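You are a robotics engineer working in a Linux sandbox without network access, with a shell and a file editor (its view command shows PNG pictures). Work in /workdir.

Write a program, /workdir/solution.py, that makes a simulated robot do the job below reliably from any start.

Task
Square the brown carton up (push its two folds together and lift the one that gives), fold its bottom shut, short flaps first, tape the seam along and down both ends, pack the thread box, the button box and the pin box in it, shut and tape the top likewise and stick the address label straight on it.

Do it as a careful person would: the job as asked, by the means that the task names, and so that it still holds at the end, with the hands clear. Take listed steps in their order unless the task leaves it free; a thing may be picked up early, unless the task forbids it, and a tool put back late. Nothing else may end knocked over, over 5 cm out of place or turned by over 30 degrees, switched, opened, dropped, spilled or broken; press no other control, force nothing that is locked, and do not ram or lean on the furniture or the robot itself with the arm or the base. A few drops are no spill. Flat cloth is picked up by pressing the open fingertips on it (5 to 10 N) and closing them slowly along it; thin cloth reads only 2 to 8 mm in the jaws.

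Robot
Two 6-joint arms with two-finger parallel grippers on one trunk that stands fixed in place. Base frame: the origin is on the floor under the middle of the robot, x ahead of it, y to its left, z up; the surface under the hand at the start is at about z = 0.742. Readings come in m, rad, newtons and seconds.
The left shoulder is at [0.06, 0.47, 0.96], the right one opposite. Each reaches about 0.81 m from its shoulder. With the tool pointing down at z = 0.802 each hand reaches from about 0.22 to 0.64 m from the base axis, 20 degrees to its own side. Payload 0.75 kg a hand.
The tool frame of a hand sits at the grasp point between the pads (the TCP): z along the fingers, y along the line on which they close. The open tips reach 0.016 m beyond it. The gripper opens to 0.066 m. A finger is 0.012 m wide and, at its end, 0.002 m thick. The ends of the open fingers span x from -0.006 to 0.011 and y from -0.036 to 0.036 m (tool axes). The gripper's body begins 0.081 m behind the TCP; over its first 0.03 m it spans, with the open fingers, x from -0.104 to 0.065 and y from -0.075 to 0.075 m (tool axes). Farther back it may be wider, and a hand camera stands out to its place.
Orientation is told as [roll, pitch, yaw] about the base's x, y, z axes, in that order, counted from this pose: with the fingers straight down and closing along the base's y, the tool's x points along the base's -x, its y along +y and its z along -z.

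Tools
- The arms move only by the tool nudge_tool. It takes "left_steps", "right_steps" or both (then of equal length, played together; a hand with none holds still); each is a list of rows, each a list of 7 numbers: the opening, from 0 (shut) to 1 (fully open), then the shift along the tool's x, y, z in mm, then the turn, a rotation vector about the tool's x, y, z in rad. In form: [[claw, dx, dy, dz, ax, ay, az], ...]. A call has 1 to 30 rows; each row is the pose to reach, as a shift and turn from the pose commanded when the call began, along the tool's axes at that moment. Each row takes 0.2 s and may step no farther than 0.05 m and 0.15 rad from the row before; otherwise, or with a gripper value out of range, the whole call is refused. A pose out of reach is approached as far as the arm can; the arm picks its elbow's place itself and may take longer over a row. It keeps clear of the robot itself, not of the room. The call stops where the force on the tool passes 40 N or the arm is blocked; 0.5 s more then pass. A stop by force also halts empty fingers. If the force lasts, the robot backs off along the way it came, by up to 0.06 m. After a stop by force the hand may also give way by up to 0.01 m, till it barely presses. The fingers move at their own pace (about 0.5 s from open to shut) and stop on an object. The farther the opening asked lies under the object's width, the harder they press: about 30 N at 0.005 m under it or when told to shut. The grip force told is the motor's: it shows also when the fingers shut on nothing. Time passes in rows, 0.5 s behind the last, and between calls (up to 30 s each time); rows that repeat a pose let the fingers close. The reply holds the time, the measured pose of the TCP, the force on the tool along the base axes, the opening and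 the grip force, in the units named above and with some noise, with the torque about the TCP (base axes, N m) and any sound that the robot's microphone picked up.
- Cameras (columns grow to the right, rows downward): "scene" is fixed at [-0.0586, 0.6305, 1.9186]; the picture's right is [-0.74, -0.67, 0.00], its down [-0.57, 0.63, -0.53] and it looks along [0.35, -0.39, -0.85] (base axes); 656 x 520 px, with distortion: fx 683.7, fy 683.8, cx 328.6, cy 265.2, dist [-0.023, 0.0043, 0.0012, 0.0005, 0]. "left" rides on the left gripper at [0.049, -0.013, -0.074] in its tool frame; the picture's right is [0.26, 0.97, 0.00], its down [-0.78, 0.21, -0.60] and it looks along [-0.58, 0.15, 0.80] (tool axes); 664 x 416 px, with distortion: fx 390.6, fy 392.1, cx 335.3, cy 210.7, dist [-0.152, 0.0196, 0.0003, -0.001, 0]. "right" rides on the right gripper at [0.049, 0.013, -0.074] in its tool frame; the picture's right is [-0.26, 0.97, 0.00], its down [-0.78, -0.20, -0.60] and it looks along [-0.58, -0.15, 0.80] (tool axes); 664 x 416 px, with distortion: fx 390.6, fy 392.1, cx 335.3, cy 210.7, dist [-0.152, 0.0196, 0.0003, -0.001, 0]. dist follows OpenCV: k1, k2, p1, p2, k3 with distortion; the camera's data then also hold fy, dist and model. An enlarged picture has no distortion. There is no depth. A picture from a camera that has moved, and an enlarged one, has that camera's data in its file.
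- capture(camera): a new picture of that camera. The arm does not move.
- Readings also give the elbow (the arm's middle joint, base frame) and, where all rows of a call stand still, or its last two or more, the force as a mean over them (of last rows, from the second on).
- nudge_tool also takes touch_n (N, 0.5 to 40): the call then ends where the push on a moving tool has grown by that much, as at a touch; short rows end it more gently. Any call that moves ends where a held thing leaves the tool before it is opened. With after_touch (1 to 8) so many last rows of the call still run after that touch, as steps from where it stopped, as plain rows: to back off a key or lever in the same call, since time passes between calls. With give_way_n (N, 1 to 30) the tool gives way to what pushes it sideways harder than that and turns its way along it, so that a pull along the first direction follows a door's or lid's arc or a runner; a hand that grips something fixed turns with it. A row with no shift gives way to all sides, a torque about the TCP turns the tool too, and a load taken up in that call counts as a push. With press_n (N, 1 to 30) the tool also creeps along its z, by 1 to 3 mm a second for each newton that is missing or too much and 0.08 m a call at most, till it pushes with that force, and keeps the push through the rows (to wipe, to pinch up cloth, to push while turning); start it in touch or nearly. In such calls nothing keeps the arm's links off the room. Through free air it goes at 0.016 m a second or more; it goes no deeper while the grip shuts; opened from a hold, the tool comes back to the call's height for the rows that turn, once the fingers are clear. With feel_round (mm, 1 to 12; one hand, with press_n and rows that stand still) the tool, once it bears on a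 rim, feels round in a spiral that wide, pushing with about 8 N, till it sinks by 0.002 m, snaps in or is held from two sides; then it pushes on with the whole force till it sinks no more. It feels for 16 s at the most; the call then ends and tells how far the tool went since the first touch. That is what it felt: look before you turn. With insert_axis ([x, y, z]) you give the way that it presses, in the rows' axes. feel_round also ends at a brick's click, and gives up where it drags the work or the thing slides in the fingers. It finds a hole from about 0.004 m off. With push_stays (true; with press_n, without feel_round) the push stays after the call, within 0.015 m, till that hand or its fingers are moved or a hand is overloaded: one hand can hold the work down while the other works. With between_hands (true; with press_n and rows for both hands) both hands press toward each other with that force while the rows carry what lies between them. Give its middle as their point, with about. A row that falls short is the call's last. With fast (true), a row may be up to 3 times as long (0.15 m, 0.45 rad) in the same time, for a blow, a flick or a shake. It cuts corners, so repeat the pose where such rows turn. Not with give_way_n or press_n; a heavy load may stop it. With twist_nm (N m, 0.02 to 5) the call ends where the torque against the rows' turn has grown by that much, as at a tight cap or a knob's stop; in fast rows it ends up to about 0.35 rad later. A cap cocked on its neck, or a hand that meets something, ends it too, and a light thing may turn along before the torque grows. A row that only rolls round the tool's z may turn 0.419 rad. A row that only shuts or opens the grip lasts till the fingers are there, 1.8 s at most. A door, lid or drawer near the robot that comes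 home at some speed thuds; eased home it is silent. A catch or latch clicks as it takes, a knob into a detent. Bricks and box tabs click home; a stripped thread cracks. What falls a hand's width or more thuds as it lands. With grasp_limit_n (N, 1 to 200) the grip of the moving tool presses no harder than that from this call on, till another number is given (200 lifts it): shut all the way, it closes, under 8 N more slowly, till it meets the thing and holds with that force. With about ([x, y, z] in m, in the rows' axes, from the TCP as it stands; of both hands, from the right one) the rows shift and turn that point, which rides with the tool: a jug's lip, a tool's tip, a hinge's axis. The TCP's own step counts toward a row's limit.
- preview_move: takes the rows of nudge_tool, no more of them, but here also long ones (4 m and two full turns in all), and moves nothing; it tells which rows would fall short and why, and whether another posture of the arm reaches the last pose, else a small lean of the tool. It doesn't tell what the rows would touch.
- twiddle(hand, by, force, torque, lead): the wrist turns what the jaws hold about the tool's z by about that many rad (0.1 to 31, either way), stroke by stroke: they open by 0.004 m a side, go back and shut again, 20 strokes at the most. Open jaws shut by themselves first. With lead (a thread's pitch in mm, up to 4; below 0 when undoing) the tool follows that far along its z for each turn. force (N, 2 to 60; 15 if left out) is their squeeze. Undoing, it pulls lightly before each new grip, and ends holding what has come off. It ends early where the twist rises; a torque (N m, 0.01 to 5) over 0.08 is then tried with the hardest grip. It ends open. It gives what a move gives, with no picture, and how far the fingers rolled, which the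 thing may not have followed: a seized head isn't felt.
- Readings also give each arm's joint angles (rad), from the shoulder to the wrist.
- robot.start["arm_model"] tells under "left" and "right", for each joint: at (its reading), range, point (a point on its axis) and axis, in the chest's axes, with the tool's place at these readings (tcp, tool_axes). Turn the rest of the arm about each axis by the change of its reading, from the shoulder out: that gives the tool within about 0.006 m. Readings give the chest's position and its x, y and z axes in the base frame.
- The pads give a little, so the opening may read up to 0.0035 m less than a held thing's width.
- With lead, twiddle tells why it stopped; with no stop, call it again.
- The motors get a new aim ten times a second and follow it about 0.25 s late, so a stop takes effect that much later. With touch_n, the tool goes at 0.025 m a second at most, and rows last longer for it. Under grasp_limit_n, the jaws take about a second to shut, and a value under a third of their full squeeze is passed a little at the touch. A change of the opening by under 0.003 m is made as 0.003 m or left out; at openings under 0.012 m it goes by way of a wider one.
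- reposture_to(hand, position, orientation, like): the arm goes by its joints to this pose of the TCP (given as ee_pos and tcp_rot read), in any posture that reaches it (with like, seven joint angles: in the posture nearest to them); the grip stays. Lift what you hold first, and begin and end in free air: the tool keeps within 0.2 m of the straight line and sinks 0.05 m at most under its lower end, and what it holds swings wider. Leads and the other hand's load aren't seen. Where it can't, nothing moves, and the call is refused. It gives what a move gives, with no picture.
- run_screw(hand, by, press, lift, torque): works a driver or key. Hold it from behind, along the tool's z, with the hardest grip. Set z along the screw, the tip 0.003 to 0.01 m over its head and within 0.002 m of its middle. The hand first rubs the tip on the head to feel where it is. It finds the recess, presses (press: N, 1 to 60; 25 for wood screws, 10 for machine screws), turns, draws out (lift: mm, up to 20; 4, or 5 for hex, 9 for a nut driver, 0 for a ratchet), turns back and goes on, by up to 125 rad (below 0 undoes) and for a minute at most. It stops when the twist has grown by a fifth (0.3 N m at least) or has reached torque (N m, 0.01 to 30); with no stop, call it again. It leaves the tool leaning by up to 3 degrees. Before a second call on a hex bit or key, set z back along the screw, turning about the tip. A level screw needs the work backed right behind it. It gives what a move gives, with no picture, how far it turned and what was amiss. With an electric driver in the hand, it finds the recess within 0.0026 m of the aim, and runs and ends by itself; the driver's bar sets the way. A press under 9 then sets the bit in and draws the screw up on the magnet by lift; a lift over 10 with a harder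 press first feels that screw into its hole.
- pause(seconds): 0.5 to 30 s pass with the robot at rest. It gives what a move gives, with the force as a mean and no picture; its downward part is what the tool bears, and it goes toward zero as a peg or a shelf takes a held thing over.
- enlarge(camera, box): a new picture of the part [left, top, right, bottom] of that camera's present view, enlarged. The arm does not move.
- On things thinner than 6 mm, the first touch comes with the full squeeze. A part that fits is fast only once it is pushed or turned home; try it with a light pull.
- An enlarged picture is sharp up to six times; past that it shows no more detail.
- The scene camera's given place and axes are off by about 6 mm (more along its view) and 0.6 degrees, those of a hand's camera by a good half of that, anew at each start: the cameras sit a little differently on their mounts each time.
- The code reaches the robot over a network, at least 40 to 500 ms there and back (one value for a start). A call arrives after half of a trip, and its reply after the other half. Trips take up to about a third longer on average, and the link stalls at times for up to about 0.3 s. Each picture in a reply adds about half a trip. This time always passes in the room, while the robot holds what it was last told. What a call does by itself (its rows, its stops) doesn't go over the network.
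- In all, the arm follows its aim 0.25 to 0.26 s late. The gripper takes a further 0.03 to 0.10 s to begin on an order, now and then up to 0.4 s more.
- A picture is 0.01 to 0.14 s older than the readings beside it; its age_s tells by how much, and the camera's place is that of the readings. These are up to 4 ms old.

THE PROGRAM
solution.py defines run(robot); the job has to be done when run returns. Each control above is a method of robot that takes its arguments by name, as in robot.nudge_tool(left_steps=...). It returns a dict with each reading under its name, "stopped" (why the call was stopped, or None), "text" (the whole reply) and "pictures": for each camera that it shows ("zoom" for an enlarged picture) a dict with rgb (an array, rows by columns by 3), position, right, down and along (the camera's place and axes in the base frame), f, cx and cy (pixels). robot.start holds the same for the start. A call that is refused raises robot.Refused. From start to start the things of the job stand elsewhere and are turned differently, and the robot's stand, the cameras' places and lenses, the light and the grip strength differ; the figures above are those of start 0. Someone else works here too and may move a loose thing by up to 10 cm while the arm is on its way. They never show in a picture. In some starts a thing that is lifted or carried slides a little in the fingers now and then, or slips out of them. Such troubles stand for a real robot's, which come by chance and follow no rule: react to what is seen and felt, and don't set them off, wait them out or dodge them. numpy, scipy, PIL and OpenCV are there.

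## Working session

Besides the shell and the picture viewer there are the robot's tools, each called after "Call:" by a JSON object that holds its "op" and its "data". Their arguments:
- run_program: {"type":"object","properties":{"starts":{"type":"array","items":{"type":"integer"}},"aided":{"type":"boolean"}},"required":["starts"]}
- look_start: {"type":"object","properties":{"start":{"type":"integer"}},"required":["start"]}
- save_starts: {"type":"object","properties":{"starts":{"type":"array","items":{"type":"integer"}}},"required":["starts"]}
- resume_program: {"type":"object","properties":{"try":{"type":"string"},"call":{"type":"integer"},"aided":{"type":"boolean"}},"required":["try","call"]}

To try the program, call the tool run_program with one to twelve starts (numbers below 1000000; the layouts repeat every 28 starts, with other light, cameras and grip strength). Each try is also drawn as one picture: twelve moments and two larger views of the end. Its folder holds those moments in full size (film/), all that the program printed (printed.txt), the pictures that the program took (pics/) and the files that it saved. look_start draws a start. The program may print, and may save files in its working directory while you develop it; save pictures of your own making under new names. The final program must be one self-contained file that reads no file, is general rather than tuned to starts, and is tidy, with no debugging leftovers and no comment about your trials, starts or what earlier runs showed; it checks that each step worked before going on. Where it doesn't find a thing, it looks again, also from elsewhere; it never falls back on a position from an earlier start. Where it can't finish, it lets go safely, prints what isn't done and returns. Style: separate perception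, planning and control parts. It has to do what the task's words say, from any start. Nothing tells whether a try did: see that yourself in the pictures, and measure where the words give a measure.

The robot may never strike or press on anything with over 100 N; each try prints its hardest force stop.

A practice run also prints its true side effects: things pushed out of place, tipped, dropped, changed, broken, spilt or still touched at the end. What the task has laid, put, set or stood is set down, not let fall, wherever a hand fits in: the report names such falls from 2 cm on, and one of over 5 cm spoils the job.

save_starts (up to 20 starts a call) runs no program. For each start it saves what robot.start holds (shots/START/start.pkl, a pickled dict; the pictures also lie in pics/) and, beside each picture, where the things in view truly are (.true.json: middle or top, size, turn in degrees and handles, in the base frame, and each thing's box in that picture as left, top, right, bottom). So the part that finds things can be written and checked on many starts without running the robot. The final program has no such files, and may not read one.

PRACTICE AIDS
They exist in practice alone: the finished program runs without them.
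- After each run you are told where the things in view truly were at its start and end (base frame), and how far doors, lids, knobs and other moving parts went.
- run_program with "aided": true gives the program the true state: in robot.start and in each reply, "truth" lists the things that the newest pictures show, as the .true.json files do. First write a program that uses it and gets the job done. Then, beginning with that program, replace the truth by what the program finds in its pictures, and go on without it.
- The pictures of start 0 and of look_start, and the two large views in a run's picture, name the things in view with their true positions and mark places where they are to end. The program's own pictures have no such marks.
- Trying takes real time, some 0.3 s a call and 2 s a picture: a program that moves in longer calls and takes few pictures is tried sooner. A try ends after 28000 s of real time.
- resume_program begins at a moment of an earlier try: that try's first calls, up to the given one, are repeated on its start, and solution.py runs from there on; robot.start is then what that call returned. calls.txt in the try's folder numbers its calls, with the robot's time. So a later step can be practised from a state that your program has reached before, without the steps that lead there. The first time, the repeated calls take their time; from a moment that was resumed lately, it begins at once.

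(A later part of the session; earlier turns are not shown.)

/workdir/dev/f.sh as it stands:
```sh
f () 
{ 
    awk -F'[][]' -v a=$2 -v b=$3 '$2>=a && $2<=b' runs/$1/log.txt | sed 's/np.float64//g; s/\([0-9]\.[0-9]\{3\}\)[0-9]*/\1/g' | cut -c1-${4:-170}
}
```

Call:
{"op": "run_program", "data": {"starts": [4,7,8,17,18,19,20,22,23,25,26,27], "aided": true}}

```text
start 4: the program ran to its end; ended at 1197 s after 566 calls; force stops 0; side effects: none; picture: runs/094_start4/film.png
truly, at the start (base frame, m): brown carton middle [0.466, 0.036, 0.744], turned -82.0 degrees; thread box middle [0.488, 0.397, 0.757], turned 72.0 degrees; brown carton inside top [0.424, 0.031, 0.815], turned -82.0 degrees; button box middle [0.475, 0.237, 0.756], turned 97.0 degrees; pin box middle [0.607, 0.308, 0.753], turned 127.0 degrees; address label middle [0.385, -0.329, 0.815], turned -86.0 degrees; brown carton back bottom flap middle [0.401, -0.113, 0.753], turned to 0.0 degrees (shut 90.0, open 0.0); brown carton front bottom flap middle [0.383, 0.025, 0.744], turned to 0.0 degrees (shut 90.0, open 0.0); brown carton left bottom flap middle [0.383, 0.056, 0.75], turned to 0.0 degrees (shut 90.0, open 0.0); brown carton right bottom flap middle [0.409, -0.143, 0.746], turned to -0.0 degrees (shut 90.0, open 0.0); brown carton back wall middle [0.484, -0.102, 0.753], turned to 178.0 degrees (shut 90.0, open 0.0); brown carton left wall middle [0.462, 0.066, 0.75], turned to 2.0 degrees (shut 90.0, open 0.0); brown carton right wall middle [0.488, -0.132, 0.746], turned to 2.0 degrees (shut 90.0, open 0.0); brown carton back top flap middle [0.568, -0.091, 0.753], turned to 0.0 degrees (shut 90.0, open 0.0); brown carton left top flap middle [0.541, 0.077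, 0.75], turned to 0.0 degrees (shut 90.0, open 0.0); brown carton front top flap middle [0.549, 0.047, 0.744], turned to 0.0 degrees (shut 90.0, open 0.0)
truly, at the end (base frame, m): brown carton middle [0.492, -0.017, 0.792], turned -26.0 degrees; address label middle [0.477, -0.055, 0.842], turned -116.0 degrees; label feeder middle [0.418, -0.326, 0.777], turned -86.0 degrees; brown carton back wall middle [0.428, -0.146, 0.792], turned to 89.5 degrees (shut 90.0, open 0.0); brown carton back top flap middle [0.443, -0.114, 0.84], turned to 90.2 degrees (shut 90.0, open 0.0); blue tape gun middle [0.641, -0.354, 0.769], turned 89.0 degrees
truly, parts that move: brown carton back bottom flap turns from 90 (shut) to 0 (open) degrees: 0 at the start, 0 to 90.3 on the way, 90 at the end; brown carton front bottom flap turns from 90 (shut) to 0 (open) degrees: 0 at the start, 0 to 90.3 on the way, 90.1 at the end; brown carton left bottom flap turns from 90 (shut) to 0 (open) degrees: 0 at the start, 0 to 144.2 on the way, 89.7 at the end; brown carton right bottom flap turns from 90 (shut) to 0 (open) degrees: -0 at the start, -0 to 148.8 on the way, 89.7 at the end; brown carton back wall turns from 90 (shut) to 0 (open) degrees: 178 at the start, 45 to 178 on the way, 89.5 at the end; brown carton left wall turns from 90 (shut) to 0 (open) degrees: 2 at the start, 2 to 135 on the way, 90.5 at the end; brown carton right wall turns from 90 (shut) to 0 (open) degrees: 2 at the start, 2 to 135 on the way, 90.5 at the end; brown carton back top flap turns from 90 (shut) to 0 (open) degrees: 0 at the start, -0.3 to 90.3 on the way, 90.2 at the end

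start 7: the program ran to its end; ended at 725 s after 381 calls; force stops 3, the hardest at 57 N; side effects: pc carton left bottom is still touched; pc carton right top is still touched; pc carton front top is still touched; picture: runs/094_start7/film.png
truly, at the start (base frame, m): brown carton middle [0.465, 0.108, 0.744], turned -94.0 degrees; thread box middle [0.414, 0.337, 0.757], turned 65.0 degrees; brown carton inside top [0.423, 0.111, 0.815], turned -94.0 degrees; button box middle [0.624, 0.407, 0.756], turned 104.0 degrees; pin box middle [0.518, 0.317, 0.753], turned -51.0 degrees; address label middle [0.455, -0.252, 0.815], turned -69.0 degrees; brown carton back bottom flap middle [0.372, -0.026, 0.753], turned to 0.0 degrees (shut 90.0, open 0.0); brown carton back wall middle [0.456, -0.031, 0.753], turned to 178.0 degrees (shut 90.0, open 0.0); brown carton front bottom flap middle [0.381, 0.114, 0.744], turned to 0.0 degrees (shut 90.0, open 0.0); brown carton left bottom flap middle [0.387, 0.144, 0.75], turned to 0.0 degrees (shut 90.0, open 0.0); brown carton back top flap middle [0.54, -0.037, 0.753], turned to 0.0 degrees (shut 90.0, open 0.0); brown carton left wall middle [0.467, 0.138, 0.75], turned to 2.0 degrees (shut 90.0, open 0.0); brown carton front top flap middle [0.549, 0.103, 0.744], turned to 0.0 degrees (shut 90.0, open 0.0); brown carton left top flap middle [0.547, 0.133, 0.75], turned to 0.0 degrees (shut 90.0, open 0.0); label feeder middle [0.486, -0.24, 0.777], turned -69.0 degrees
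truly, at the end (base frame, m): brown carton middle [0.028, 0.41, 1.092], turned -136.0 degrees; thread box middle [0.444, 0.56, 0.757], turned 4.0 degrees; button box middle [0.629, 0.412, 0.756], turned 104.0 degrees; pin box middle [0.576, 0.358, 0.762], turned -65.0 degrees; address label middle [0.455, -0.252, 0.815], turned -69.0 degrees; brown carton left bottom flap middle [0.065, 0.347, 1.173], turned to 73.5 degrees (shut 90.0, open 0.0); brown carton left wall middle [0.112, 0.391, 1.178], turned to 87.2 degrees (shut 90.0, open 0.0); brown carton back bottom flap middle [0.074, 0.254, 1.124], turned to 0.1 degrees (shut 90.0, open 0.0); brown carton front bottom flap middle [-0.024, 0.358, 1.131], turned to -0.3 degrees (shut 90.0, open 0.0); brown carton back wall middle [0.127, 0.306, 1.085], turned to 92.8 degrees (shut 90.0, open 0.0); brown carton right bottom flap middle [0.031, 0.311, 1.048], turned to 97.8 degrees (shut 90.0, open 0.0); brown carton left top flap middle [0.162, 0.441, 1.141], turned to 0.1 degrees (shut 90.0, open 0.0); brown carton back top flap middle [0.177, 0.361, 1.045], turned to 5.8 degrees (shut 90.0, open 0.0); brown carton right wall middle [0.043, 0.325, 0.998], turned to 87.2 degrees (shut 90.0, open 0.0); brown carton front top flap middle [0.084, 0.459, 1.053], turned to 7.1 degrees (shut 90.0, open 0.0); brown carton right top flap middle [0.094, 0.376, 0.962], turned to 2.5 degrees (shut 90.0, open 0.0)
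truly, parts that move: brown carton back bottom flap turns from 90 (shut) to 0 (open) degrees: 0 at the start, 0 to 0.1 on the way, 0.1 at the end; brown carton back wall turns from 90 (shut) to 0 (open) degrees: 178 at the start, 45 to 178 on the way, 92.8 at the end; brown carton front bottom flap turns from 90 (shut) to 0 (open) degrees: 0 at the start, -0.3 to 0.1 on the way, -0.3 at the end; brown carton left bottom flap turns from 90 (shut) to 0 (open) degrees: 0 at the start, 0 to 141.7 on the way, 73.5 at the end; brown carton back top flap turns from 90 (shut) to 0 (open) degrees: 0 at the start, 0 to 18.9 on the way, 5.8 at the end; brown carton left wall turns from 90 (shut) to 0 (open) degrees: 2 at the start, 2 to 135 on the way, 87.2 at the end; brown carton front top flap turns from 90 (shut) to 0 (open) degrees: 0 at the start, -6 to 7.1 on the way, 7.1 at the end; brown carton left top flap turns from 90 (shut) to 0 (open) degrees: 0 at the start, 0 to 0.1 on the way, 0.1 at the end

start 8: the program ran to its end; ended at 1203 s after 585 calls; force stops 0; side effects: none; picture: runs/094_start8/film.png
truly, at the start (base frame, m): brown carton middle [0.499, 0.094, 0.744], turned -96.0 degrees; thread box middle [0.404, 0.344, 0.757], turned 79.0 degrees; brown carton inside top [0.457, 0.098, 0.815], turned -96.0 degrees; button box middle [0.617, 0.381, 0.756], turned 168.0 degrees; pin box middle [0.558, 0.3, 0.753], turned -179.0 degrees; address label middle [0.406, -0.274, 0.815], turned -83.0 degrees; brown carton back bottom flap middle [0.401, -0.036, 0.753], turned to 0.0 degrees (shut 90.0, open 0.0); brown carton back wall middle [0.484, -0.045, 0.753], turned to 178.0 degrees (shut 90.0, open 0.0); brown carton left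 bottom flap middle [0.422, 0.132, 0.75], turned to 0.0 degrees (shut 90.0, open 0.0); brown carton front bottom flap middle [0.415, 0.103, 0.744], turned to 0.0 degrees (shut 90.0, open 0.0); label feeder middle [0.439, -0.27, 0.777], turned -83.0 degrees; brown carton left wall middle [0.502, 0.124, 0.75], turned to 2.0 degrees (shut 90.0, open 0.0); brown carton back top flap middle [0.567, -0.054, 0.753], turned to 0.0 degrees (shut 90.0, open 0.0); brown carton left top flap middle [0.581, 0.115, 0.75], turned to 0.0 degrees (shut 90.0, open 0.0)
truly, at the end (base frame, m): brown carton middle [0.524, -0.017, 0.792], turned -25.0 degrees; address label middle [0.512, -0.054, 0.842], turned -116.0 degrees; label feeder middle [0.439, -0.27, 0.777], turned -83.0 degrees; brown carton back wall middle [0.461, -0.146, 0.792], turned to 89.4 degrees (shut 90.0, open 0.0); brown carton back top flap middle [0.477, -0.114, 0.84], turned to 90.2 degrees (shut 90.0, open 0.0)
truly, parts that move: brown carton back bottom flap turns from 90 (shut) to 0 (open) degrees: 0 at the start, 0 to 90.3 on the way, 90 at the end; brown carton back wall turns from 90 (shut) to 0 (open) degrees: 178 at the start, 45 to 178 on the way, 89.4 at the end; brown carton left bottom flap turns from 90 (shut) to 0 (open) degrees: 0 at the start, -5.9 to 143.5 on the way, 89.8 at the end; brown carton front bottom flap turns from 90 (shut) to 0 (open) degrees: 0 at the start, 0 to 90.3 on the way, 90 at the end; brown carton left wall turns from 90 (shut) to 0 (open) degrees: 2 at the start, 2 to 135 on the way, 90.6 at the end; brown carton back top flap turns from 90 (shut) to 0 (open) degrees: 0 at the start, -0.8 to 90.3 on the way, 90.2 at the end; brown carton left top flap turns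 from 90 (shut) to 0 (open) degrees: 0 at the start, -8 to 139.6 on the way, 90 at the end; brown carton front top flap turns from 90 (shut) to 0 (open) degrees: 0 at the start, 0 to 90.3 on the way, 90.3 at the end

start 17: the program ran to its end; ended at 1430 s after 615 calls; force stops 0; side effects: none; picture: runs/094_start17/film.png
truly, at the start (base frame, m): brown carton middle [0.416, 0.215, 0.744], turned -97.0 degrees; thread box middle [0.35, 0.425, 0.757], turned 0.0 degrees; brown carton inside top [0.374, 0.22, 0.815], turned -97.0 degrees; button box middle [0.457, 0.4, 0.756], turned -73.0 degrees; pin box middle [0.425, 0.546, 0.753], turned 112.0 degrees; address label middle [0.323, -0.18, 0.815], turned -106.0 degrees; brown carton back bottom flap middle [0.317, 0.085, 0.753], turned to 0.0 degrees (shut 90.0, open 0.0); brown carton back wall middle [0.4, 0.076, 0.753], turned to 178.0 degrees (shut 90.0, open 0.0); brown carton front bottom flap middle [0.333, 0.224, 0.744], turned to 0.0 degrees (shut 90.0, open 0.0); brown carton back top flap middle [0.483, 0.066, 0.753], turned to 0.0 degrees (shut 90.0, open 0.0); brown carton left bottom flap middle [0.34, 0.254, 0.75], turned to 0.0 degrees (shut 90.0, open 0.0); label feeder middle [0.355, -0.189, 0.777], turned -106.0 degrees; brown carton left wall middle [0.419, 0.245, 0.75], turned to 2.0 degrees (shut 90.0, open 0.0); brown carton front top flap middle [0.499, 0.205, 0.744], turned to 0.0 degrees (shut 90.0, open 0.0); brown carton left top flap middle [0.499, 0.236, 0.75], turned to 0.0 degrees (shut 90.0, open 0.0); blue tape gun middle [0.613, -0.234, 0.769], turned 107.0 degrees
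truly, at the end (base frame, m): brown carton middle [0.433, 0.051, 0.792], turned -16.0 degrees; address label middle [0.427, 0.011, 0.842], turned -106.0 degrees; label feeder middle [0.355, -0.189, 0.777], turned -106.0 degrees; cuff block middle [0.635, -0.62, 0.753], turned -8.0 degrees; brown carton back wall middle [0.393, -0.087, 0.792], turned to 90.1 degrees (shut 90.0, open 0.0)
truly, parts that move: brown carton back bottom flap turns from 90 (shut) to 0 (open) degrees: 0 at the start, 0 to 90.3 on the way, 90.1 at the end; brown carton back wall turns from 90 (shut) to 0 (open) degrees: 178 at the start, 45 to 178 on the way, 90.1 at the end; brown carton front bottom flap turns from 90 (shut) to 0 (open) degrees: 0 at the start, 0 to 90.3 on the way, 90 at the end; brown carton back top flap turns from 90 (shut) to 0 (open) degrees: 0 at the start, -1.6 to 90.3 on the way, 90.2 at the end; brown carton left bottom flap turns from 90 (shut) to 0 (open) degrees: 0 at the start, 0 to 143.7 on the way, 89.8 at the end; brown carton left wall turns from 90 (shut) to 0 (open) degrees: 2 at the start, 2 to 135 on the way, 89.9 at the end; brown carton front top flap turns from 90 (shut) to 0 (open) degrees: 0 at the start, -0.1 to 90.3 on the way, 90.3 at the end; brown carton left top flap turns from 90 (shut) to 0 (open) degrees: 0 at the start, 0 to 139.7 on the way, 90 at the end

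start 18: the program ran to its end; ended at 1266 s after 638 calls; force stops 1, the hardest at 40 N; side effects: none; picture: runs/094_start18/film.png
truly, at the start (base frame, m): brown carton middle [0.424, 0.084, 0.744], turned -54.0 degrees; thread box middle [0.512, 0.437, 0.757], turned 28.0 degrees; brown carton inside top [0.39, 0.059, 0.815], turned -54.0 degrees; button box middle [0.375, 0.289, 0.756], turned -117.0 degrees; pin box middle [0.375, 0.43, 0.753], turned 41.0 degrees; address label middle [0.31, -0.282, 0.815], turned -78.0 degrees; brown carton left top flap middle [0.471, 0.155, 0.75], turned to 0.0 degrees (shut 90.0, open 0.0); brown carton front top flap middle [0.492, 0.133, 0.744], turned to 0.0 degrees (shut 90.0, open 0.0); brown carton left bottom flap middle [0.342, 0.061, 0.75], turned to 0.0 degrees (shut 90.0, open 0.0); brown carton left wall middle [0.407, 0.108, 0.75], turned to 2.0 degrees (shut 90.0, open 0.0); brown carton front bottom flap middle [0.356, 0.034, 0.744], turned to 0.0 degrees (shut 90.0, open 0.0); brown carton back bottom flap middle [0.438, -0.079, 0.753], turned to 0.0 degrees (shut 90.0, open 0.0); brown carton back wall middle [0.506, -0.03, 0.753], turned to 178.0 degrees (shut 90.0, open 0.0); label feeder middle [0.343, -0.275, 0.777], turned -78.0 degrees; brown carton back top flap middle [0.574, 0.019, 0.753], turned to 0.0 degrees (shut 90.0, open 0.0)
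truly, at the end (base frame, m): brown carton middle [0.429, 0.036, 0.792], turned -15.0 degrees; address label middle [0.327, -0.278, 0.815], turned -79.0 degrees; brown carton front top flap middle [0.42, 0.002, 0.84], turned to 90.3 degrees (shut 90.0, open 0.0); brown carton left top flap middle [0.345, -0.017, 0.836], turned to 90.0 degrees (shut 90.0, open 0.0); brown carton back top flap middle [0.4, -0.068, 0.84], turned to 90.3 degrees (shut 90.0, open 0.0); brown carton right top flap middle [0.474, -0.049, 0.836], turned to 90.0 degrees (shut 90.0, open 0.0); brown carton left wall middle [0.311, -0.008, 0.792], turned to 90.6 degrees (shut 90.0, open 0.0); brown carton back wall middle [0.391, -0.102, 0.792], turned to 89.4 degrees (shut 90.0, open 0.0); brown carton right wall middle [0.508, -0.059, 0.792], turned to 90.6 degrees (shut 90.0, open 0.0); label feeder middle [0.343, -0.274, 0.777], turned -78.0 degrees; blue tape gun middle [0.568, -0.328, 0.769], turned 81.0 degrees; carton leaflet middle [0.814, 0.038, 0.873], turned -87.0 degrees
truly, parts that move: brown carton left top flap turns from 90 (shut) to 0 (open) degrees: 0 at the start, 0 to 139.8 on the way, 90 at the end; brown carton front top flap turns from 90 (shut) to 0 (open) degrees: 0 at the start, 0 to 90.3 on the way, 90.3 at the end; brown carton left bottom flap turns from 90 (shut) to 0 (open) degrees: 0 at the start, 0 to 144.8 on the way, 89.7 at the end; brown carton left wall turns from 90 (shut) to 0 (open) degrees: 2 at the start, 2 to 135 on the way, 90.6 at the end; brown carton front bottom flap turns from 90 (shut) to 0 (open) degrees: 0 at the start, 0 to 90.3 on the way, 90 at the end; brown carton back bottom flap turns from 90 (shut) to 0 (open) degrees: 0 at the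 start, 0 to 90.4 on the way, 90 at the end; brown carton back wall turns from 90 (shut) to 0 (open) degrees: 178 at the start, 45 to 178 on the way, 89.4 at the end; brown carton back top flap turns from 90 (shut) to 0 (open) degrees: 0 at the start, -0.4 to 90.3 on the way, 90.3 at the end

start 19: the program ran to its end; ended at 1342 s after 608 calls; force stops 0; side effects: none; picture: runs/094_start19/film.png
truly, at the start (base frame, m): brown carton middle [0.386, 0.088, 0.744], turned -95.0 degrees; thread box middle [0.511, 0.369, 0.757], turned -41.0 degrees; brown carton inside top [0.344, 0.092, 0.815], turned -95.0 degrees; button box middle [0.338, 0.32, 0.756], turned -120.0 degrees; pin box middle [0.308, 0.438, 0.753], turned 114.0 degrees; address label middle [0.319, -0.225, 0.815], turned -109.0 degrees; brown carton back bottom flap middle [0.29, -0.044, 0.753], turned to 0.0 degrees (shut 90.0, open 0.0); brown carton right bottom flap middle [0.291, -0.074, 0.746], turned to -0.0 degrees (shut 90.0, open 0.0); brown carton back wall middle [0.373, -0.051, 0.753], turned to 178.0 degrees (shut 90.0, open 0.0); brown carton front bottom flap middle [0.302, 0.095, 0.744], turned to 0.0 degrees (shut 90.0, open 0.0); brown carton left bottom flap middle [0.309, 0.125, 0.75], turned to 0.0 degrees (shut 90.0, open 0.0); brown carton left wall middle [0.389, 0.118, 0.75], turned to 2.0 degrees (shut 90.0, open 0.0); brown carton back top flap middle [0.457, -0.059, 0.753], turned to 0.0 degrees (shut 90.0, open 0.0); brown carton right top flap middle [0.45, -0.088, 0.746], turned to -0.0 degrees (shut 90.0, open 0.0); brown carton front top flap middle [0.469, 0.081, 0.744], turned to 0.0 degrees (shut 90.0, open 0.0); brown carton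 left top flap middle [0.468, 0.111, 0.75], turned to 0.0 degrees (shut 90.0, open 0.0)
truly, at the end (base frame, m): brown carton middle [0.44, 0.032, 0.792], turned -17.0 degrees; address label middle [0.434, -0.008, 0.842], turned -108.0 degrees; label feeder middle [0.35, -0.235, 0.777], turned -109.0 degrees; blue tape gun middle [0.574, -0.318, 0.769], turned 89.0 degrees; brown carton back wall middle [0.398, -0.106, 0.792], turned to 89.5 degrees (shut 90.0, open 0.0); brown carton back top flap middle [0.408, -0.071, 0.84], turned to 90.2 degrees (shut 90.0, open 0.0)
truly, parts that move: brown carton back bottom flap turns from 90 (shut) to 0 (open) degrees: 0 at the start, 0 to 90.3 on the way, 90 at the end; brown carton right bottom flap turns from 90 (shut) to 0 (open) degrees: -0 at the start, -0 to 147.3 on the way, 89.7 at the end; brown carton back wall turns from 90 (shut) to 0 (open) degrees: 178 at the start, 45 to 178 on the way, 89.5 at the end; brown carton front bottom flap turns from 90 (shut) to 0 (open) degrees: 0 at the start, 0 to 90.3 on the way, 90 at the end; brown carton left bottom flap turns from 90 (shut) to 0 (open) degrees: 0 at the start, 0 to 144.3 on the way, 89.7 at the end; brown carton left wall turns from 90 (shut) to 0 (open) degrees: 2 at the start, 2 to 135 on the way, 90.5 at the end; brown carton back top flap turns from 90 (shut) to 0 (open) degrees: 0 at the start, -0.3 to 90.3 on the way, 90.2 at the end; brown carton right top flap turns from 90 (shut) to 0 (open) degrees: -0 at the start, -0 to 137.8 on the way, 90 at the end

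start 20: the program ran to its end; ended at 1288 s after 579 calls; force stops 0; side effects: none; picture: runs/094_start20/film.png
truly, at the start (base frame, m): brown carton middle [0.427, 0.07, 0.744], turned -111.0 degrees; thread box middle [0.412, 0.32, 0.757], turned 95.0 degrees; brown carton inside top [0.388, 0.085, 0.815], turned -111.0 degrees; button box middle [0.527, 0.343, 0.756], turned -68.0 degrees; pin box middle [0.456, 0.449, 0.753], turned 63.0 degrees; address label middle [0.329, -0.238, 0.815], turned -119.0 degrees; brown carton left bottom flap middle [0.363, 0.126, 0.75], turned to 0.0 degrees (shut 90.0, open 0.0); brown carton back bottom flap middle [0.299, -0.031, 0.753], turned to 0.0 degrees (shut 90.0, open 0.0); brown carton back wall middle [0.378, -0.061, 0.753], turned to 178.0 degrees (shut 90.0, open 0.0); brown carton left wall middle [0.438, 0.098, 0.75], turned to 2.0 degrees (shut 90.0, open 0.0); brown carton front bottom flap middle [0.349, 0.1, 0.744], turned to 0.0 degrees (shut 90.0, open 0.0); brown carton back top flap middle [0.456, -0.091, 0.753], turned to 0.0 degrees (shut 90.0, open 0.0); brown carton left top flap middle [0.513, 0.069, 0.75], turned to 0.0 degrees (shut 90.0, open 0.0); brown carton front top flap middle [0.506, 0.04, 0.744], turned to 0.0 degrees (shut 90.0, open 0.0); label feeder middle [0.357, -0.254, 0.777], turned -119.0 degrees; carton leaflet middle [0.766, 0.178, 0.873], turned -94.0 degrees
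truly, at the end (base frame, m): brown carton middle [0.439, 0.038, 0.792], turned -15.0 degrees; address label middle [0.436, -0.001, 0.842], turned -105.0 degrees; label feeder middle [0.357, -0.254, 0.777], turned -119.0 degrees; brown carton back wall middle [0.403, -0.101, 0.792], turned to 90.4 degrees (shut 90.0, open 0.0); blue tape gun middle [0.618, -0.312, 0.769], turned 74.0 degrees; brown carton back top flap middle [0.413, -0.067, 0.84], turned to 90.2 degrees (shut 90.0, open 0.0)
truly, parts that move: brown carton left bottom flap turns from 90 (shut) to 0 (open) degrees: 0 at the start, 0 to 144.5 on the way, 89.7 at the end; brown carton back bottom flap turns from 90 (shut) to 0 (open) degrees: 0 at the start, -0.4 to 90.3 on the way, 90 at the end; brown carton back wall turns from 90 (shut) to 0 (open) degrees: 178 at the start, 45 to 178 on the way, 90.4 at the end; brown carton left wall turns from 90 (shut) to 0 (open) degrees: 2 at the start, 2 to 135 on the way, 89.6 at the end; brown carton front bottom flap turns from 90 (shut) to 0 (open) degrees: 0 at the start, 0 to 90.3 on the way, 90 at the end; brown carton back top flap turns from 90 (shut) to 0 (open) degrees: 0 at the start, -0.6 to 90.3 on the way, 90.2 at the end; brown carton left top flap turns from 90 (shut) to 0 (open) degrees: 0 at the start, -0.1 to 139.7 on the way, 90 at the end; brown carton front top flap turns from 90 (shut) to 0 (open) degrees: 0 at the start, 0 to 90.3 on the way, 90.3 at the end

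start 22: the program ran to its end; ended at 1211 s after 561 calls; force stops 0; side effects: none; picture: runs/094_start22/film.png
truly, at the start (base frame, m): brown carton middle [0.39, 0.089, 0.744], turned -84.0 degrees; thread box middle [0.33, 0.35, 0.757], turned -16.0 degrees; brown carton inside top [0.348, 0.085, 0.815], turned -84.0 degrees; button box middle [0.612, 0.26, 0.756], turned -163.0 degrees; pin box middle [0.462, 0.355, 0.753], turned -94.0 degrees; address label middle [0.331, -0.282, 0.815], turned -104.0 degrees; brown carton back bottom flap middle [0.321, -0.059, 0.753], turned to 0.0 degrees (shut 90.0, open 0.0); brown carton back wall middle [0.404, -0.05, 0.753], turned to 178.0 degrees (shut 90.0, open 0.0); brown carton front bottom flap middle [0.306, 0.081, 0.744], turned to 0.0 degrees (shut 90.0, open 0.0); brown carton back top flap middle [0.487, -0.041, 0.753], turned to 0.0 degrees (shut 90.0, open 0.0); brown carton left bottom flap middle [0.307, 0.111, 0.75], turned to 0.0 degrees (shut 90.0, open 0.0); brown carton left wall middle [0.387, 0.119, 0.75], turned to 2.0 degrees (shut 90.0, open 0.0); brown carton front top flap middle [0.473, 0.098, 0.744], turned to 0.0 degrees (shut 90.0, open 0.0); brown carton left top flap middle [0.466, 0.127, 0.75], turned to 0.0 degrees (shut 90.0, open 0.0); label feeder middle [0.363, -0.29, 0.777], turned -104.0 degrees; blue tape gun middle [0.555, -0.306, 0.769], turned 95.0 degrees
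truly, at the end (base frame, m): brown carton middle [0.428, 0.04, 0.792], turned -14.0 degrees; address label middle [0.421, 0.0, 0.842], turned -104.0 degrees; label feeder middle [0.363, -0.29, 0.777], turned -104.0 degrees; blue tape gun middle [0.554, -0.309, 0.769], turned 95.0 degrees; brown carton back wall middle [0.392, -0.1, 0.792], turned to 89.7 degrees (shut 90.0, open 0.0); brown carton back top flap middle [0.401, -0.065, 0.84], turned to 90.2 degrees (shut 90.0, open 0.0)
truly, parts that move: brown carton back bottom flap turns from 90 (shut) to 0 (open) degrees: 0 at the start, -0.7 to 90.3 on the way, 90 at the end; brown carton back wall turns from 90 (shut) to 0 (open) degrees: 178 at the start, 45 to 178 on the way, 89.7 at the end; brown carton front bottom flap turns from 90 (shut) to 0 (open) degrees: 0 at the start, -0.2 to 90.3 on the way, 90 at the end; brown carton back top flap turns from 90 (shut) to 0 (open) degrees: 0 at the start, 0 to 90.3 on the way, 90.2 at the end; brown carton left bottom flap turns from 90 (shut) to 0 (open) degrees: 0 at the start, 0 to 144.1 on the way, 89.7 at the end; brown carton left wall turns from 90 (shut) to 0 (open) degrees: 2 at the start, 2 to 135 on the way, 90.3 at the end; brown carton front top flap turns from 90 (shut) to 0 (open) degrees: 0 at the start, -0.4 to 90.4 on the way, 90.3 at the end; brown carton left top flap turns from 90 (shut) to 0 (open) degrees: 0 at the start, -0.2 to 139.8 on the way, 90 at the end

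start 23: the program ran to its end; ended at 1354 s after 558 calls; force stops 0; side effects: none; picture: runs/094_start23/film.png
truly, at the start (base frame, m): brown carton middle [0.413, 0.07, 0.744], turned -90.0 degrees; thread box middle [0.345, 0.25, 0.757], turned -3.0 degrees; brown carton inside top [0.371, 0.07, 0.815], turned -90.0 degrees; button box middle [0.473, 0.345, 0.756], turned 122.0 degrees; pin box middle [0.373, 0.343, 0.753], turned -129.0 degrees; address label middle [0.343, -0.29, 0.815], turned -90.0 degrees; brown carton back bottom flap middle [0.329, -0.07, 0.753], turned to 0.0 degrees (shut 90.0, open 0.0); brown carton back wall middle [0.413, -0.07, 0.753], turned to 178.0 degrees (shut 90.0, open 0.0); brown carton back top flap middle [0.497, -0.07, 0.753], turned to 0.0 degrees (shut 90.0, open 0.0); brown carton front bottom flap middle [0.329, 0.07, 0.744], turned to 0.0 degrees (shut 90.0, open 0.0); brown carton left bottom flap middle [0.333, 0.1, 0.75], turned to 0.0 degrees (shut 90.0, open 0.0); brown carton left wall middle [0.413, 0.1, 0.75], turned to 2.0 degrees (shut 90.0, open 0.0); brown carton front top flap middle [0.497, 0.07, 0.744], turned to 0.0 degrees (shut 90.0, open 0.0); label feeder middle [0.376, -0.29, 0.777], turned -90.0 degrees; brown carton left top flap middle [0.493, 0.1, 0.75], turned to 0.0 degrees (shut 90.0, open 0.0); blue tape gun middle [0.552, -0.356, 0.769], turned 93.0 degrees
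truly, at the end (base frame, m): brown carton middle [0.441, -0.003, 0.792], turned -27.0 degrees; button box middle [0.361, -0.017, 0.765], turned 64.0 degrees; address label middle [0.427, -0.039, 0.842], turned -117.0 degrees; label feeder middle [0.376, -0.29, 0.777], turned -90.0 degrees; blue tape gun middle [0.552, -0.354, 0.769], turned 95.0 degrees; brown carton back wall middle [0.375, -0.131, 0.792], turned to 89.7 degrees (shut 90.0, open 0.0); brown carton back top flap middle [0.391, -0.099, 0.84], turned to 90.2 degrees (shut 90.0, open 0.0); brown carton right top flap middle [0.467, -0.096, 0.836], turned to 90.0 degrees (shut 90.0, open 0.0)
truly, parts that move: brown carton back bottom flap turns from 90 (shut) to 0 (open) degrees: 0 at the start, 0 to 90.3 on the way, 90 at the end; brown carton back wall turns from 90 (shut) to 0 (open) degrees: 178 at the start, 45 to 178 on the way, 89.7 at the end; brown carton back top flap turns from 90 (shut) to 0 (open) degrees: 0 at the start, -0.2 to 90.3 on the way, 90.2 at the end; brown carton front bottom flap turns from 90 (shut) to 0 (open) degrees: 0 at the start, 0 to 90.3 on the way, 90 at the end; brown carton left bottom flap turns from 90 (shut) to 0 (open) degrees: 0 at the start, 0 to 144 on the way, 89.7 at the end; brown carton left wall turns from 90 (shut) to 0 (open) degrees: 2 at the start, 2 to 135 on the way, 90.3 at the end; brown carton front top flap turns from 90 (shut) to 0 (open) degrees: 0 at the start, 0 to 90.3 on the way, 90.3 at the end; brown carton left top flap turns from 90 (shut) to 0 (open) degrees: 0 at the start, -0.5 to 139.8 on the way, 90 at the end

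start 25: the program ran to its end; ended at 1186 s after 596 calls; force stops 0; side effects: none; picture: runs/094_start25/film.png
truly, at the start (base frame, m): brown carton middle [0.46, 0.026, 0.744], turned -95.0 degrees; thread box middle [0.394, 0.351, 0.757], turned -7.0 degrees; brown carton inside top [0.418, 0.03, 0.815], turned -95.0 degrees; button box middle [0.602, 0.255, 0.756], turned -153.0 degrees; pin box middle [0.465, 0.248, 0.753], turned -164.0 degrees; address label middle [0.366, -0.318, 0.815], turned -74.0 degrees; brown carton back bottom flap middle [0.365, -0.106, 0.753], turned to 0.0 degrees (shut 90.0, open 0.0); brown carton back wall middle [0.448, -0.113, 0.753], turned to 178.0 degrees (shut 90.0, open 0.0); brown carton front bottom flap middle [0.376, 0.033, 0.744], turned to 0.0 degrees (shut 90.0, open 0.0); brown carton left bottom flap middle [0.383, 0.063, 0.75], turned to 0.0 degrees (shut 90.0, open 0.0); brown carton left wall middle [0.462, 0.056, 0.75], turned to 2.0 degrees (shut 90.0, open 0.0); brown carton back top flap middle [0.532, -0.12, 0.753], turned to 0.0 degrees (shut 90.0, open 0.0); label feeder middle [0.398, -0.308, 0.777], turned -74.0 degrees; brown carton front top flap middle [0.543, 0.019, 0.744], turned to 0.0 degrees (shut 90.0, open 0.0); brown carton left top flap middle [0.542, 0.05, 0.75], turned to 0.0 degrees (shut 90.0, open 0.0)
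truly, at the end (base frame, m): brown carton middle [0.495, -0.022, 0.792], turned -26.0 degrees; button box middle [0.412, -0.033, 0.765], turned 61.0 degrees; pin box middle [0.562, 0.438, 0.753], turned -158.0 degrees; address label middle [0.481, -0.06, 0.842], turned -117.0 degrees; label feeder middle [0.398, -0.308, 0.777], turned -74.0 degrees; brown carton back wall middle [0.429, -0.15, 0.792], turned to 89.4 degrees (shut 90.0, open 0.0); blue tape gun middle [0.607, -0.378, 0.769], turned 71.0 degrees; brown carton back top flap middle [0.445, -0.118, 0.84], turned to 90.2 degrees (shut 90.0, open 0.0); brown carton right top flap middle [0.521, -0.115, 0.836], turned to 90.0 degrees (shut 90.0, open 0.0)
truly, parts that move: brown carton back bottom flap turns from 90 (shut) to 0 (open) degrees: 0 at the start, -0.7 to 90.4 on the way, 90 at the end; brown carton back wall turns from 90 (shut) to 0 (open) degrees: 178 at the start, 45 to 178 on the way, 89.4 at the end; brown carton front bottom flap turns from 90 (shut) to 0 (open) degrees: 0 at the start, -0.2 to 90.3 on the way, 90 at the end; brown carton left bottom flap turns from 90 (shut) to 0 (open) degrees: 0 at the start, 0 to 144.4 on the way, 89.7 at the end; brown carton left wall turns from 90 (shut) to 0 (open) degrees: 2 at the start, 2 to 135 on the way, 90.6 at the end; brown carton back top flap turns from 90 (shut) to 0 (open) degrees: 0 at the start, -0.2 to 90.3 on the way, 90.2 at the end; brown carton front top flap turns from 90 (shut) to 0 (open) degrees: 0 at the start, 0 to 90.3 on the way, 90.3 at the end; brown carton left top flap turns from 90 (shut) to 0 (open) degrees: 0 at the start, -4.4 to 139.6 on the way, 90 at the end

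start 26: the program ran to its end; ended at 1440 s after 626 calls; force stops 0; side effects: none; picture: runs/094_start26/film.png
truly, at the start (base frame, m): brown carton middle [0.439, 0.052, 0.744], turned -75.0 degrees; thread box middle [0.347, 0.295, 0.757], turned 9.0 degrees; brown carton inside top [0.398, 0.041, 0.815], turned -75.0 degrees; button box middle [0.552, 0.342, 0.756], turned 33.0 degrees; pin box middle [0.47, 0.237, 0.753], turned -168.0 degrees; address label middle [0.322, -0.307, 0.815], turned -102.0 degrees; brown carton back bottom flap middle [0.394, -0.105, 0.753], turned to 0.0 degrees (shut 90.0, open 0.0); brown carton front bottom flap middle [0.358, 0.03, 0.744], turned to 0.0 degrees (shut 90.0, open 0.0); brown carton left bottom flap middle [0.354, 0.061, 0.75], turned to 0.0 degrees (shut 90.0, open 0.0); brown carton right bottom flap middle [0.406, -0.133, 0.746], turned to -0.0 degrees (shut 90.0, open 0.0); brown carton back wall middle [0.475, -0.083, 0.753], turned to 178.0 degrees (shut 90.0, open 0.0); brown carton left wall middle [0.431, 0.081, 0.75], turned to 2.0 degrees (shut 90.0, open 0.0); brown carton right wall middle [0.483, -0.112, 0.746], turned to 2.0 degrees (shut 90.0, open 0.0); label feeder middle [0.354, -0.314, 0.777], turned -102.0 degrees; brown carton left top flap middle [0.508, 0.102, 0.75], turned to 0.0 degrees (shut 90.0, open 0.0); brown carton back top flap middle [0.556, -0.061, 0.753], turned to 0.0 degrees (shut 90.0, open 0.0)
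truly, at the end (base frame, m): brown carton middle [0.437, 0.003, 0.792], turned -27.0 degrees; address label middle [0.424, -0.034, 0.842], turned -117.0 degrees; label feeder middle [0.354, -0.314, 0.777], turned -102.0 degrees; blue tape gun middle [0.547, -0.377, 0.769], turned 73.0 degrees
truly, parts that move: brown carton back bottom flap turns from 90 (shut) to 0 (open) degrees: 0 at the start, 0 to 90.4 on the way, 90 at the end; brown carton front bottom flap turns from 90 (shut) to 0 (open) degrees: 0 at the start, 0 to 90.3 on the way, 90 at the end; brown carton left bottom flap turns from 90 (shut) to 0 (open) degrees: 0 at the start, 0 to 143.7 on the way, 89.7 at the end; brown carton right bottom flap turns from 90 (shut) to 0 (open) degrees: -0 at the start, -0 to 146.5 on the way, 89.7 at the end; brown carton back wall turns from 90 (shut) to 0 (open) degrees: 178 at the start, 45 to 178 on the way, 90.5 at the end; brown carton left wall turns from 90 (shut) to 0 (open) degrees: 2 at the start, 2 to 135 on the way, 89.5 at the end; brown carton right wall turns from 90 (shut) to 0 (open) degrees: 2 at the start, 2 to 135 on the way, 89.5 at the end; brown carton left top flap turns from 90 (shut) to 0 (open) degrees: 0 at the start, -0.8 to 139.8 on the way, 90 at the end

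start 27: the program ran to its end; ended at 1342 s after 570 calls; force stops 0; side effects: none; picture: runs/094_start27/film.png
truly, at the start (base frame, m): brown carton middle [0.377, 0.118, 0.744], turned 8.0 degrees; thread box middle [0.443, 0.399, 0.757], turned -102.0 degrees; brown carton inside top [0.383, 0.076, 0.815], turned 8.0 degrees; button box middle [0.543, 0.399, 0.756], turned -161.0 degrees; pin box middle [0.294, 0.445, 0.753], turned -80.0 degrees; address label middle [0.357, -0.252, 0.815], turned -81.0 degrees; brown carton left bottom flap middle [0.358, 0.034, 0.75], turned to 0.0 degrees (shut 90.0, open 0.0); brown carton front bottom flap middle [0.388, 0.035, 0.744], turned to 0.0 degrees (shut 90.0, open 0.0); brown carton left wall middle [0.347, 0.114, 0.75], turned to 2.0 degrees (shut 90.0, open 0.0); brown carton back top flap middle [0.504, 0.22, 0.753], turned to 0.0 degrees (shut 90.0, open 0.0); brown carton back bottom flap middle [0.527, 0.054, 0.753], turned to 0.0 degrees (shut 90.0, open 0.0); label feeder middle [0.39, -0.247, 0.777], turned -81.0 degrees; brown carton front top flap middle [0.365, 0.201, 0.744], turned to 0.0 degrees (shut 90.0, open 0.0); brown carton left top flap middle [0.336, 0.193, 0.75], turned to 0.0 degrees (shut 90.0, open 0.0); brown carton back wall middle [0.516, 0.137, 0.753], turned to 178.0 degrees (shut 90.0, open 0.0); blue tape gun middle [0.585, -0.293, 0.769], turned 103.0 degrees
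truly, at the end (base frame, m): brown carton middle [0.429, 0.032, 0.792], turned -17.0 degrees; address label middle [0.42, -0.007, 0.842], turned -107.0 degrees; label feeder middle [0.39, -0.247, 0.777], turned -81.0 degrees; blue tape gun middle [0.579, -0.293, 0.769], turned 100.0 degrees; brown carton back wall middle [0.387, -0.105, 0.792], turned to 89.5 degrees (shut 90.0, open 0.0); brown carton back top flap middle [0.397, -0.071, 0.84], turned to 90.2 degrees (shut 90.0, open 0.0)
truly, parts that move: brown carton left bottom flap turns from 90 (shut) to 0 (open) degrees: 0 at the start, 0 to 144 on the way, 89.7 at the end; brown carton front bottom flap turns from 90 (shut) to 0 (open) degrees: 0 at the start, 0 to 90.3 on the way, 90 at the end; brown carton left wall turns from 90 (shut) to 0 (open) degrees: 2 at the start, 2 to 135 on the way, 90.5 at the end; brown carton back top flap turns from 90 (shut) to 0 (open) degrees: 0 at the start, -0.6 to 90.3 on the way, 90.2 at the end; brown carton back bottom flap turns from 90 (shut) to 0 (open) degrees: 0 at the start, 0 to 90.3 on the way, 90 at the end; brown carton front top flap turns from 90 (shut) to 0 (open) degrees: 0 at the start, -0.6 to 90.4 on the way, 90.3 at the end; brown carton left top flap turns from 90 (shut) to 0 (open) degrees: 0 at the start, -0.4 to 139.8 on the way, 90 at the end; brown carton back wall turns from 90 (shut) to 0 (open) degrees: 178 at the start, 45 to 178 on the way, 89.5 at the end
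```

```bash
cd /workdir; cat dev/S; dev/S 094 3 | cut -c1-220
```

```text
#!/bin/bash
# S RUN [grep -v extra]: compact summary of all starts of a run
for d in runs/$1_start*; do echo "== $(basename $d) $(grep CKPT $d/log.txt | tail -1)"; grep 'Trying\|TROUBLE\|!!\|thud\|Error\|REFUSED\|NOT\|DIVERGED\|MOVED\|WRONG\|label on' $d/log.txt | sed 's/np.float64//g; s/; the commanded pose is now the measured one//' | cut -c1-170 | tail -${2:-8}; done
== 094_start17 [615] CKPT 12 t=1430 real=1187 cpu=69
[601] label on 0.99941444 [0.0056 0.032  0.0025] -0.32517428739768484
== 094_start18 [638] CKPT trouble t=1266 real=1034 cpu=38
[613] Trying again, as the label is not in the hand.
[638] Trying again, as the label is not in the hand.
[638] TROUBLE 11 the label is not in the hand ['<lambda>:87', 'stick_label:146', 'persist:27']
== 094_start19 [608] CKPT 12 t=1342 real=1138 cpu=42
[145] !! stopped in row 3 (right hand): the arm was blocked
[145] Trying again, as stopped in row 3 (right hand): the arm was blocked.
[606] label on 0.9953009 [0.0061 0.0326 0.0025] -1.4250173510306858
== 094_start20 [579] CKPT 12 t=1288 real=1122 cpu=44
[577] label on 0.95748526 [0.     0.0331 0.0025] -0.5726154485948651
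== 094_start22 [561] CKPT 12 t=1211 real=1023 cpu=37
[559] label on 0.9803002 [0.0036 0.0317 0.0025] -0.2617670616889747
== 094_start23 [558] CKPT 12 t=1354 real=1148 cpu=41
[556] label on 1.0 [0.005  0.0333 0.0025] -0.5435374268871342
== 094_start25 [596] CKPT 12 t=1186 real=1023 cpu=48
[392] !! stopped in row 3 (left hand): the held thing left the tool
[392] Trying again, as stopped in row 3 (left hand): the held thing left the tool.
[594] label on 0.9912156 [0.0059 0.0325 0.0025] -0.7683774040193754
== 094_start26 [626] CKPT 12 t=1440 real=1245 cpu=36
[624] label on 0.98817825 [0.0053 0.0332 0.0025] -0.2906513024831874
== 094_start27 [570] CKPT 12 t=1342 real=1144 cpu=48
[568] label on 1.0 [0.0036 0.0318 0.0025] -0.23878734814305602
== 094_start4 [566] CKPT 12 t=1196 real=1025 cpu=39
[553] label on 0.99218464 [0.0043 0.0313 0.0025] -0.6437149550174368
== 094_start7 [380] CKPT trouble t=724 real=631 cpu=76
[380] !! stopped in row 9 (left hand): the force on the tool passed its limit at 40 N (the readings are from after the stop)
[380] Trying again, as stopped in row 9 (left hand): the force on the tool passed its limit at 40 N (the readings are from after the stop).
[380] TROUBLE 4 stopped in row 9 (left hand): the force on the tool passed its limit at 40 N (the readings are from after the stop) ['<lambda>:87', 'shut_flaps:95', 'pers
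== 094_start8 [585] CKPT 12 t=1203 real=1059 cpu=52
[574] label on 0.97858506 [0.0056 0.0329 0.0025] -0.8397866704553465
```

```bash
cd /workdir && . dev/f.sh; f 094_start25 335 425 170; echo ------; f 094_start18 555 640 170
```

```text
[342] track [0.41  0.018 0.792] -103 [88.  1. -0.  1. -1.] 0.72
[342]    true (array([0.412, 0.018, 0.792]), -102.0) fbf=90 lbf=90 lw=92 rbf=90 rw=92 ([0.482, 0.001, 0.792], -102.0, 90)
[351] in carton thread box 0.485
[357] recognise button box [0.593 0.331 0.756] -4 [0.74]
[370] track [0.409 0.015 0.792] -102 [88.  1. -1.  1. -1.] 0.76
[370]    true (array([0.412, 0.015, 0.792]), -101.0) fbf=90 lbf=90 lw=92 rbf=90 rw=92 ([0.482, -0.002, 0.792], -101.0, 90)
[374] track [0.41  0.014 0.792] -102 [88.  1. -0.  1. -2.] 0.75
[374]    true (array([0.412, 0.015, 0.792]), -101.0) fbf=90 lbf=90 lw=92 rbf=90 rw=92 ([0.482, -0.002, 0.792], -101.0, 90)
[381] in carton button box 0.920
[385] recognise pin box [0.544 0.43  0.753] 16 [0.99]
[392] !! stopped in row 3 (left hand): the held thing left the tool; the commanded pose is now the measured one
[392] Trying again, as stopped in row 3 (left hand): the held thing left the tool; the commanded pose is now the measured one.
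[401] track [0.409 0.014 0.792] -101 [88. -0. -1.  1. -1.] 0.8
[401]    true (array([0.412, 0.015, 0.792]), -101.0) Kbf=90 fbf=90 rbf=90 rw=92 ([0.482, -0.002, 0.792], -101.0, 90)
[406] track [0.409 0.015 0.792] -102 [88. -0. -1.  1. -1.] 0.8
[406]    true (array([0.412, 0.015, 0.792]), -101.0) fbf=90 lbf=90 lw=92 rbf=90 rw=92 ([0.482, -0.002, 0.792], -101.0, 90)
[415] in carton pin box 0.073
[417] in carton pin box 0.289
[417] CKPT 7 t=820 real=693 cpu=38
[417] closing place [0.409 0.015 0.792] -102 [ 0.455 -0.085  0.792] -27 177.33 0.07
[422] track [0.409 0.015 0.792] -102 [88. -1. -0.  1.  0.] 0.77
[422]    true (array([0.412, 0.015, 0.792]), -101.0) Kbf=90 fbf=90 lbf=90 lw=92 rw=92 ([0.482, -0.002, 0.792], -101.0, 90)
------
[565] track [ 0.412 -0.035  0.792] -15 [90. 89. 88. 87. 78.] 0.89
[565]    true (array([ 0.41 , -0.033,  0.792]), -15.0) Kbf=90 Ktf=90 ftf=90 lbf=90 ltf=90 lw=91 rbf=90 rtf=90 rw=91 ([0.429, 0.036, 0.792], -15.0, 90)
[565] shove None
[568] recognise label feeder [ 0.313 -0.283  0.816] 12 [0.73]
[584] label 0.0 [-0.000 -0.006  -0.000] [ -0.    0.5 -10. ]
[584] Trying again, as the label is not in the hand.
[595] track [ 0.412 -0.036  0.792] -15 [90. 89. 88. 87. 77.] 0.87
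[595]    true (array([ 0.41 , -0.033,  0.792]), -15.0) Kbf=90 Ktf=90 ftf=90 lbf=90 ltf=90 lw=91 rbf=90 rtf=90 rw=91 ([0.429, 0.036, 0.792], -15.0, 90)
[595] shove None
[598] recognise label feeder [ 0.313 -0.283  0.816] 12 [0.65]
[613] label 0.0 [-0.000 -0.006 -0.000] [ -0.    0.5 -10. ]
[613] Trying again, as the label is not in the hand.
[624] track [ 0.412 -0.035  0.792] -15 [90. 89. 88. 87. 76.] 0.86
[624]    true (array([ 0.41 , -0.033,  0.792]), -15.0) Kbf=90 Ktf=90 ftf=90 lbf=90 ltf=90 lw=91 rbf=90 rtf=90 rw=91 ([0.429, 0.036, 0.792], -15.0, 90)
[624] shove None
[627] recognise label feeder [ 0.313 -0.283  0.816] 12 [0.67]
[638] label 0.0 [-0.000 -0.006 -0.000] [ -0.    0.5 -10. ]
[638] Trying again, as the label is not in the hand.
[638] TROUBLE 11 the label is not in the hand ['<lambda>:87', 'stick_label:146', 'persist:27']
[638] CKPT trouble t=1266 real=1034 cpu=38
```

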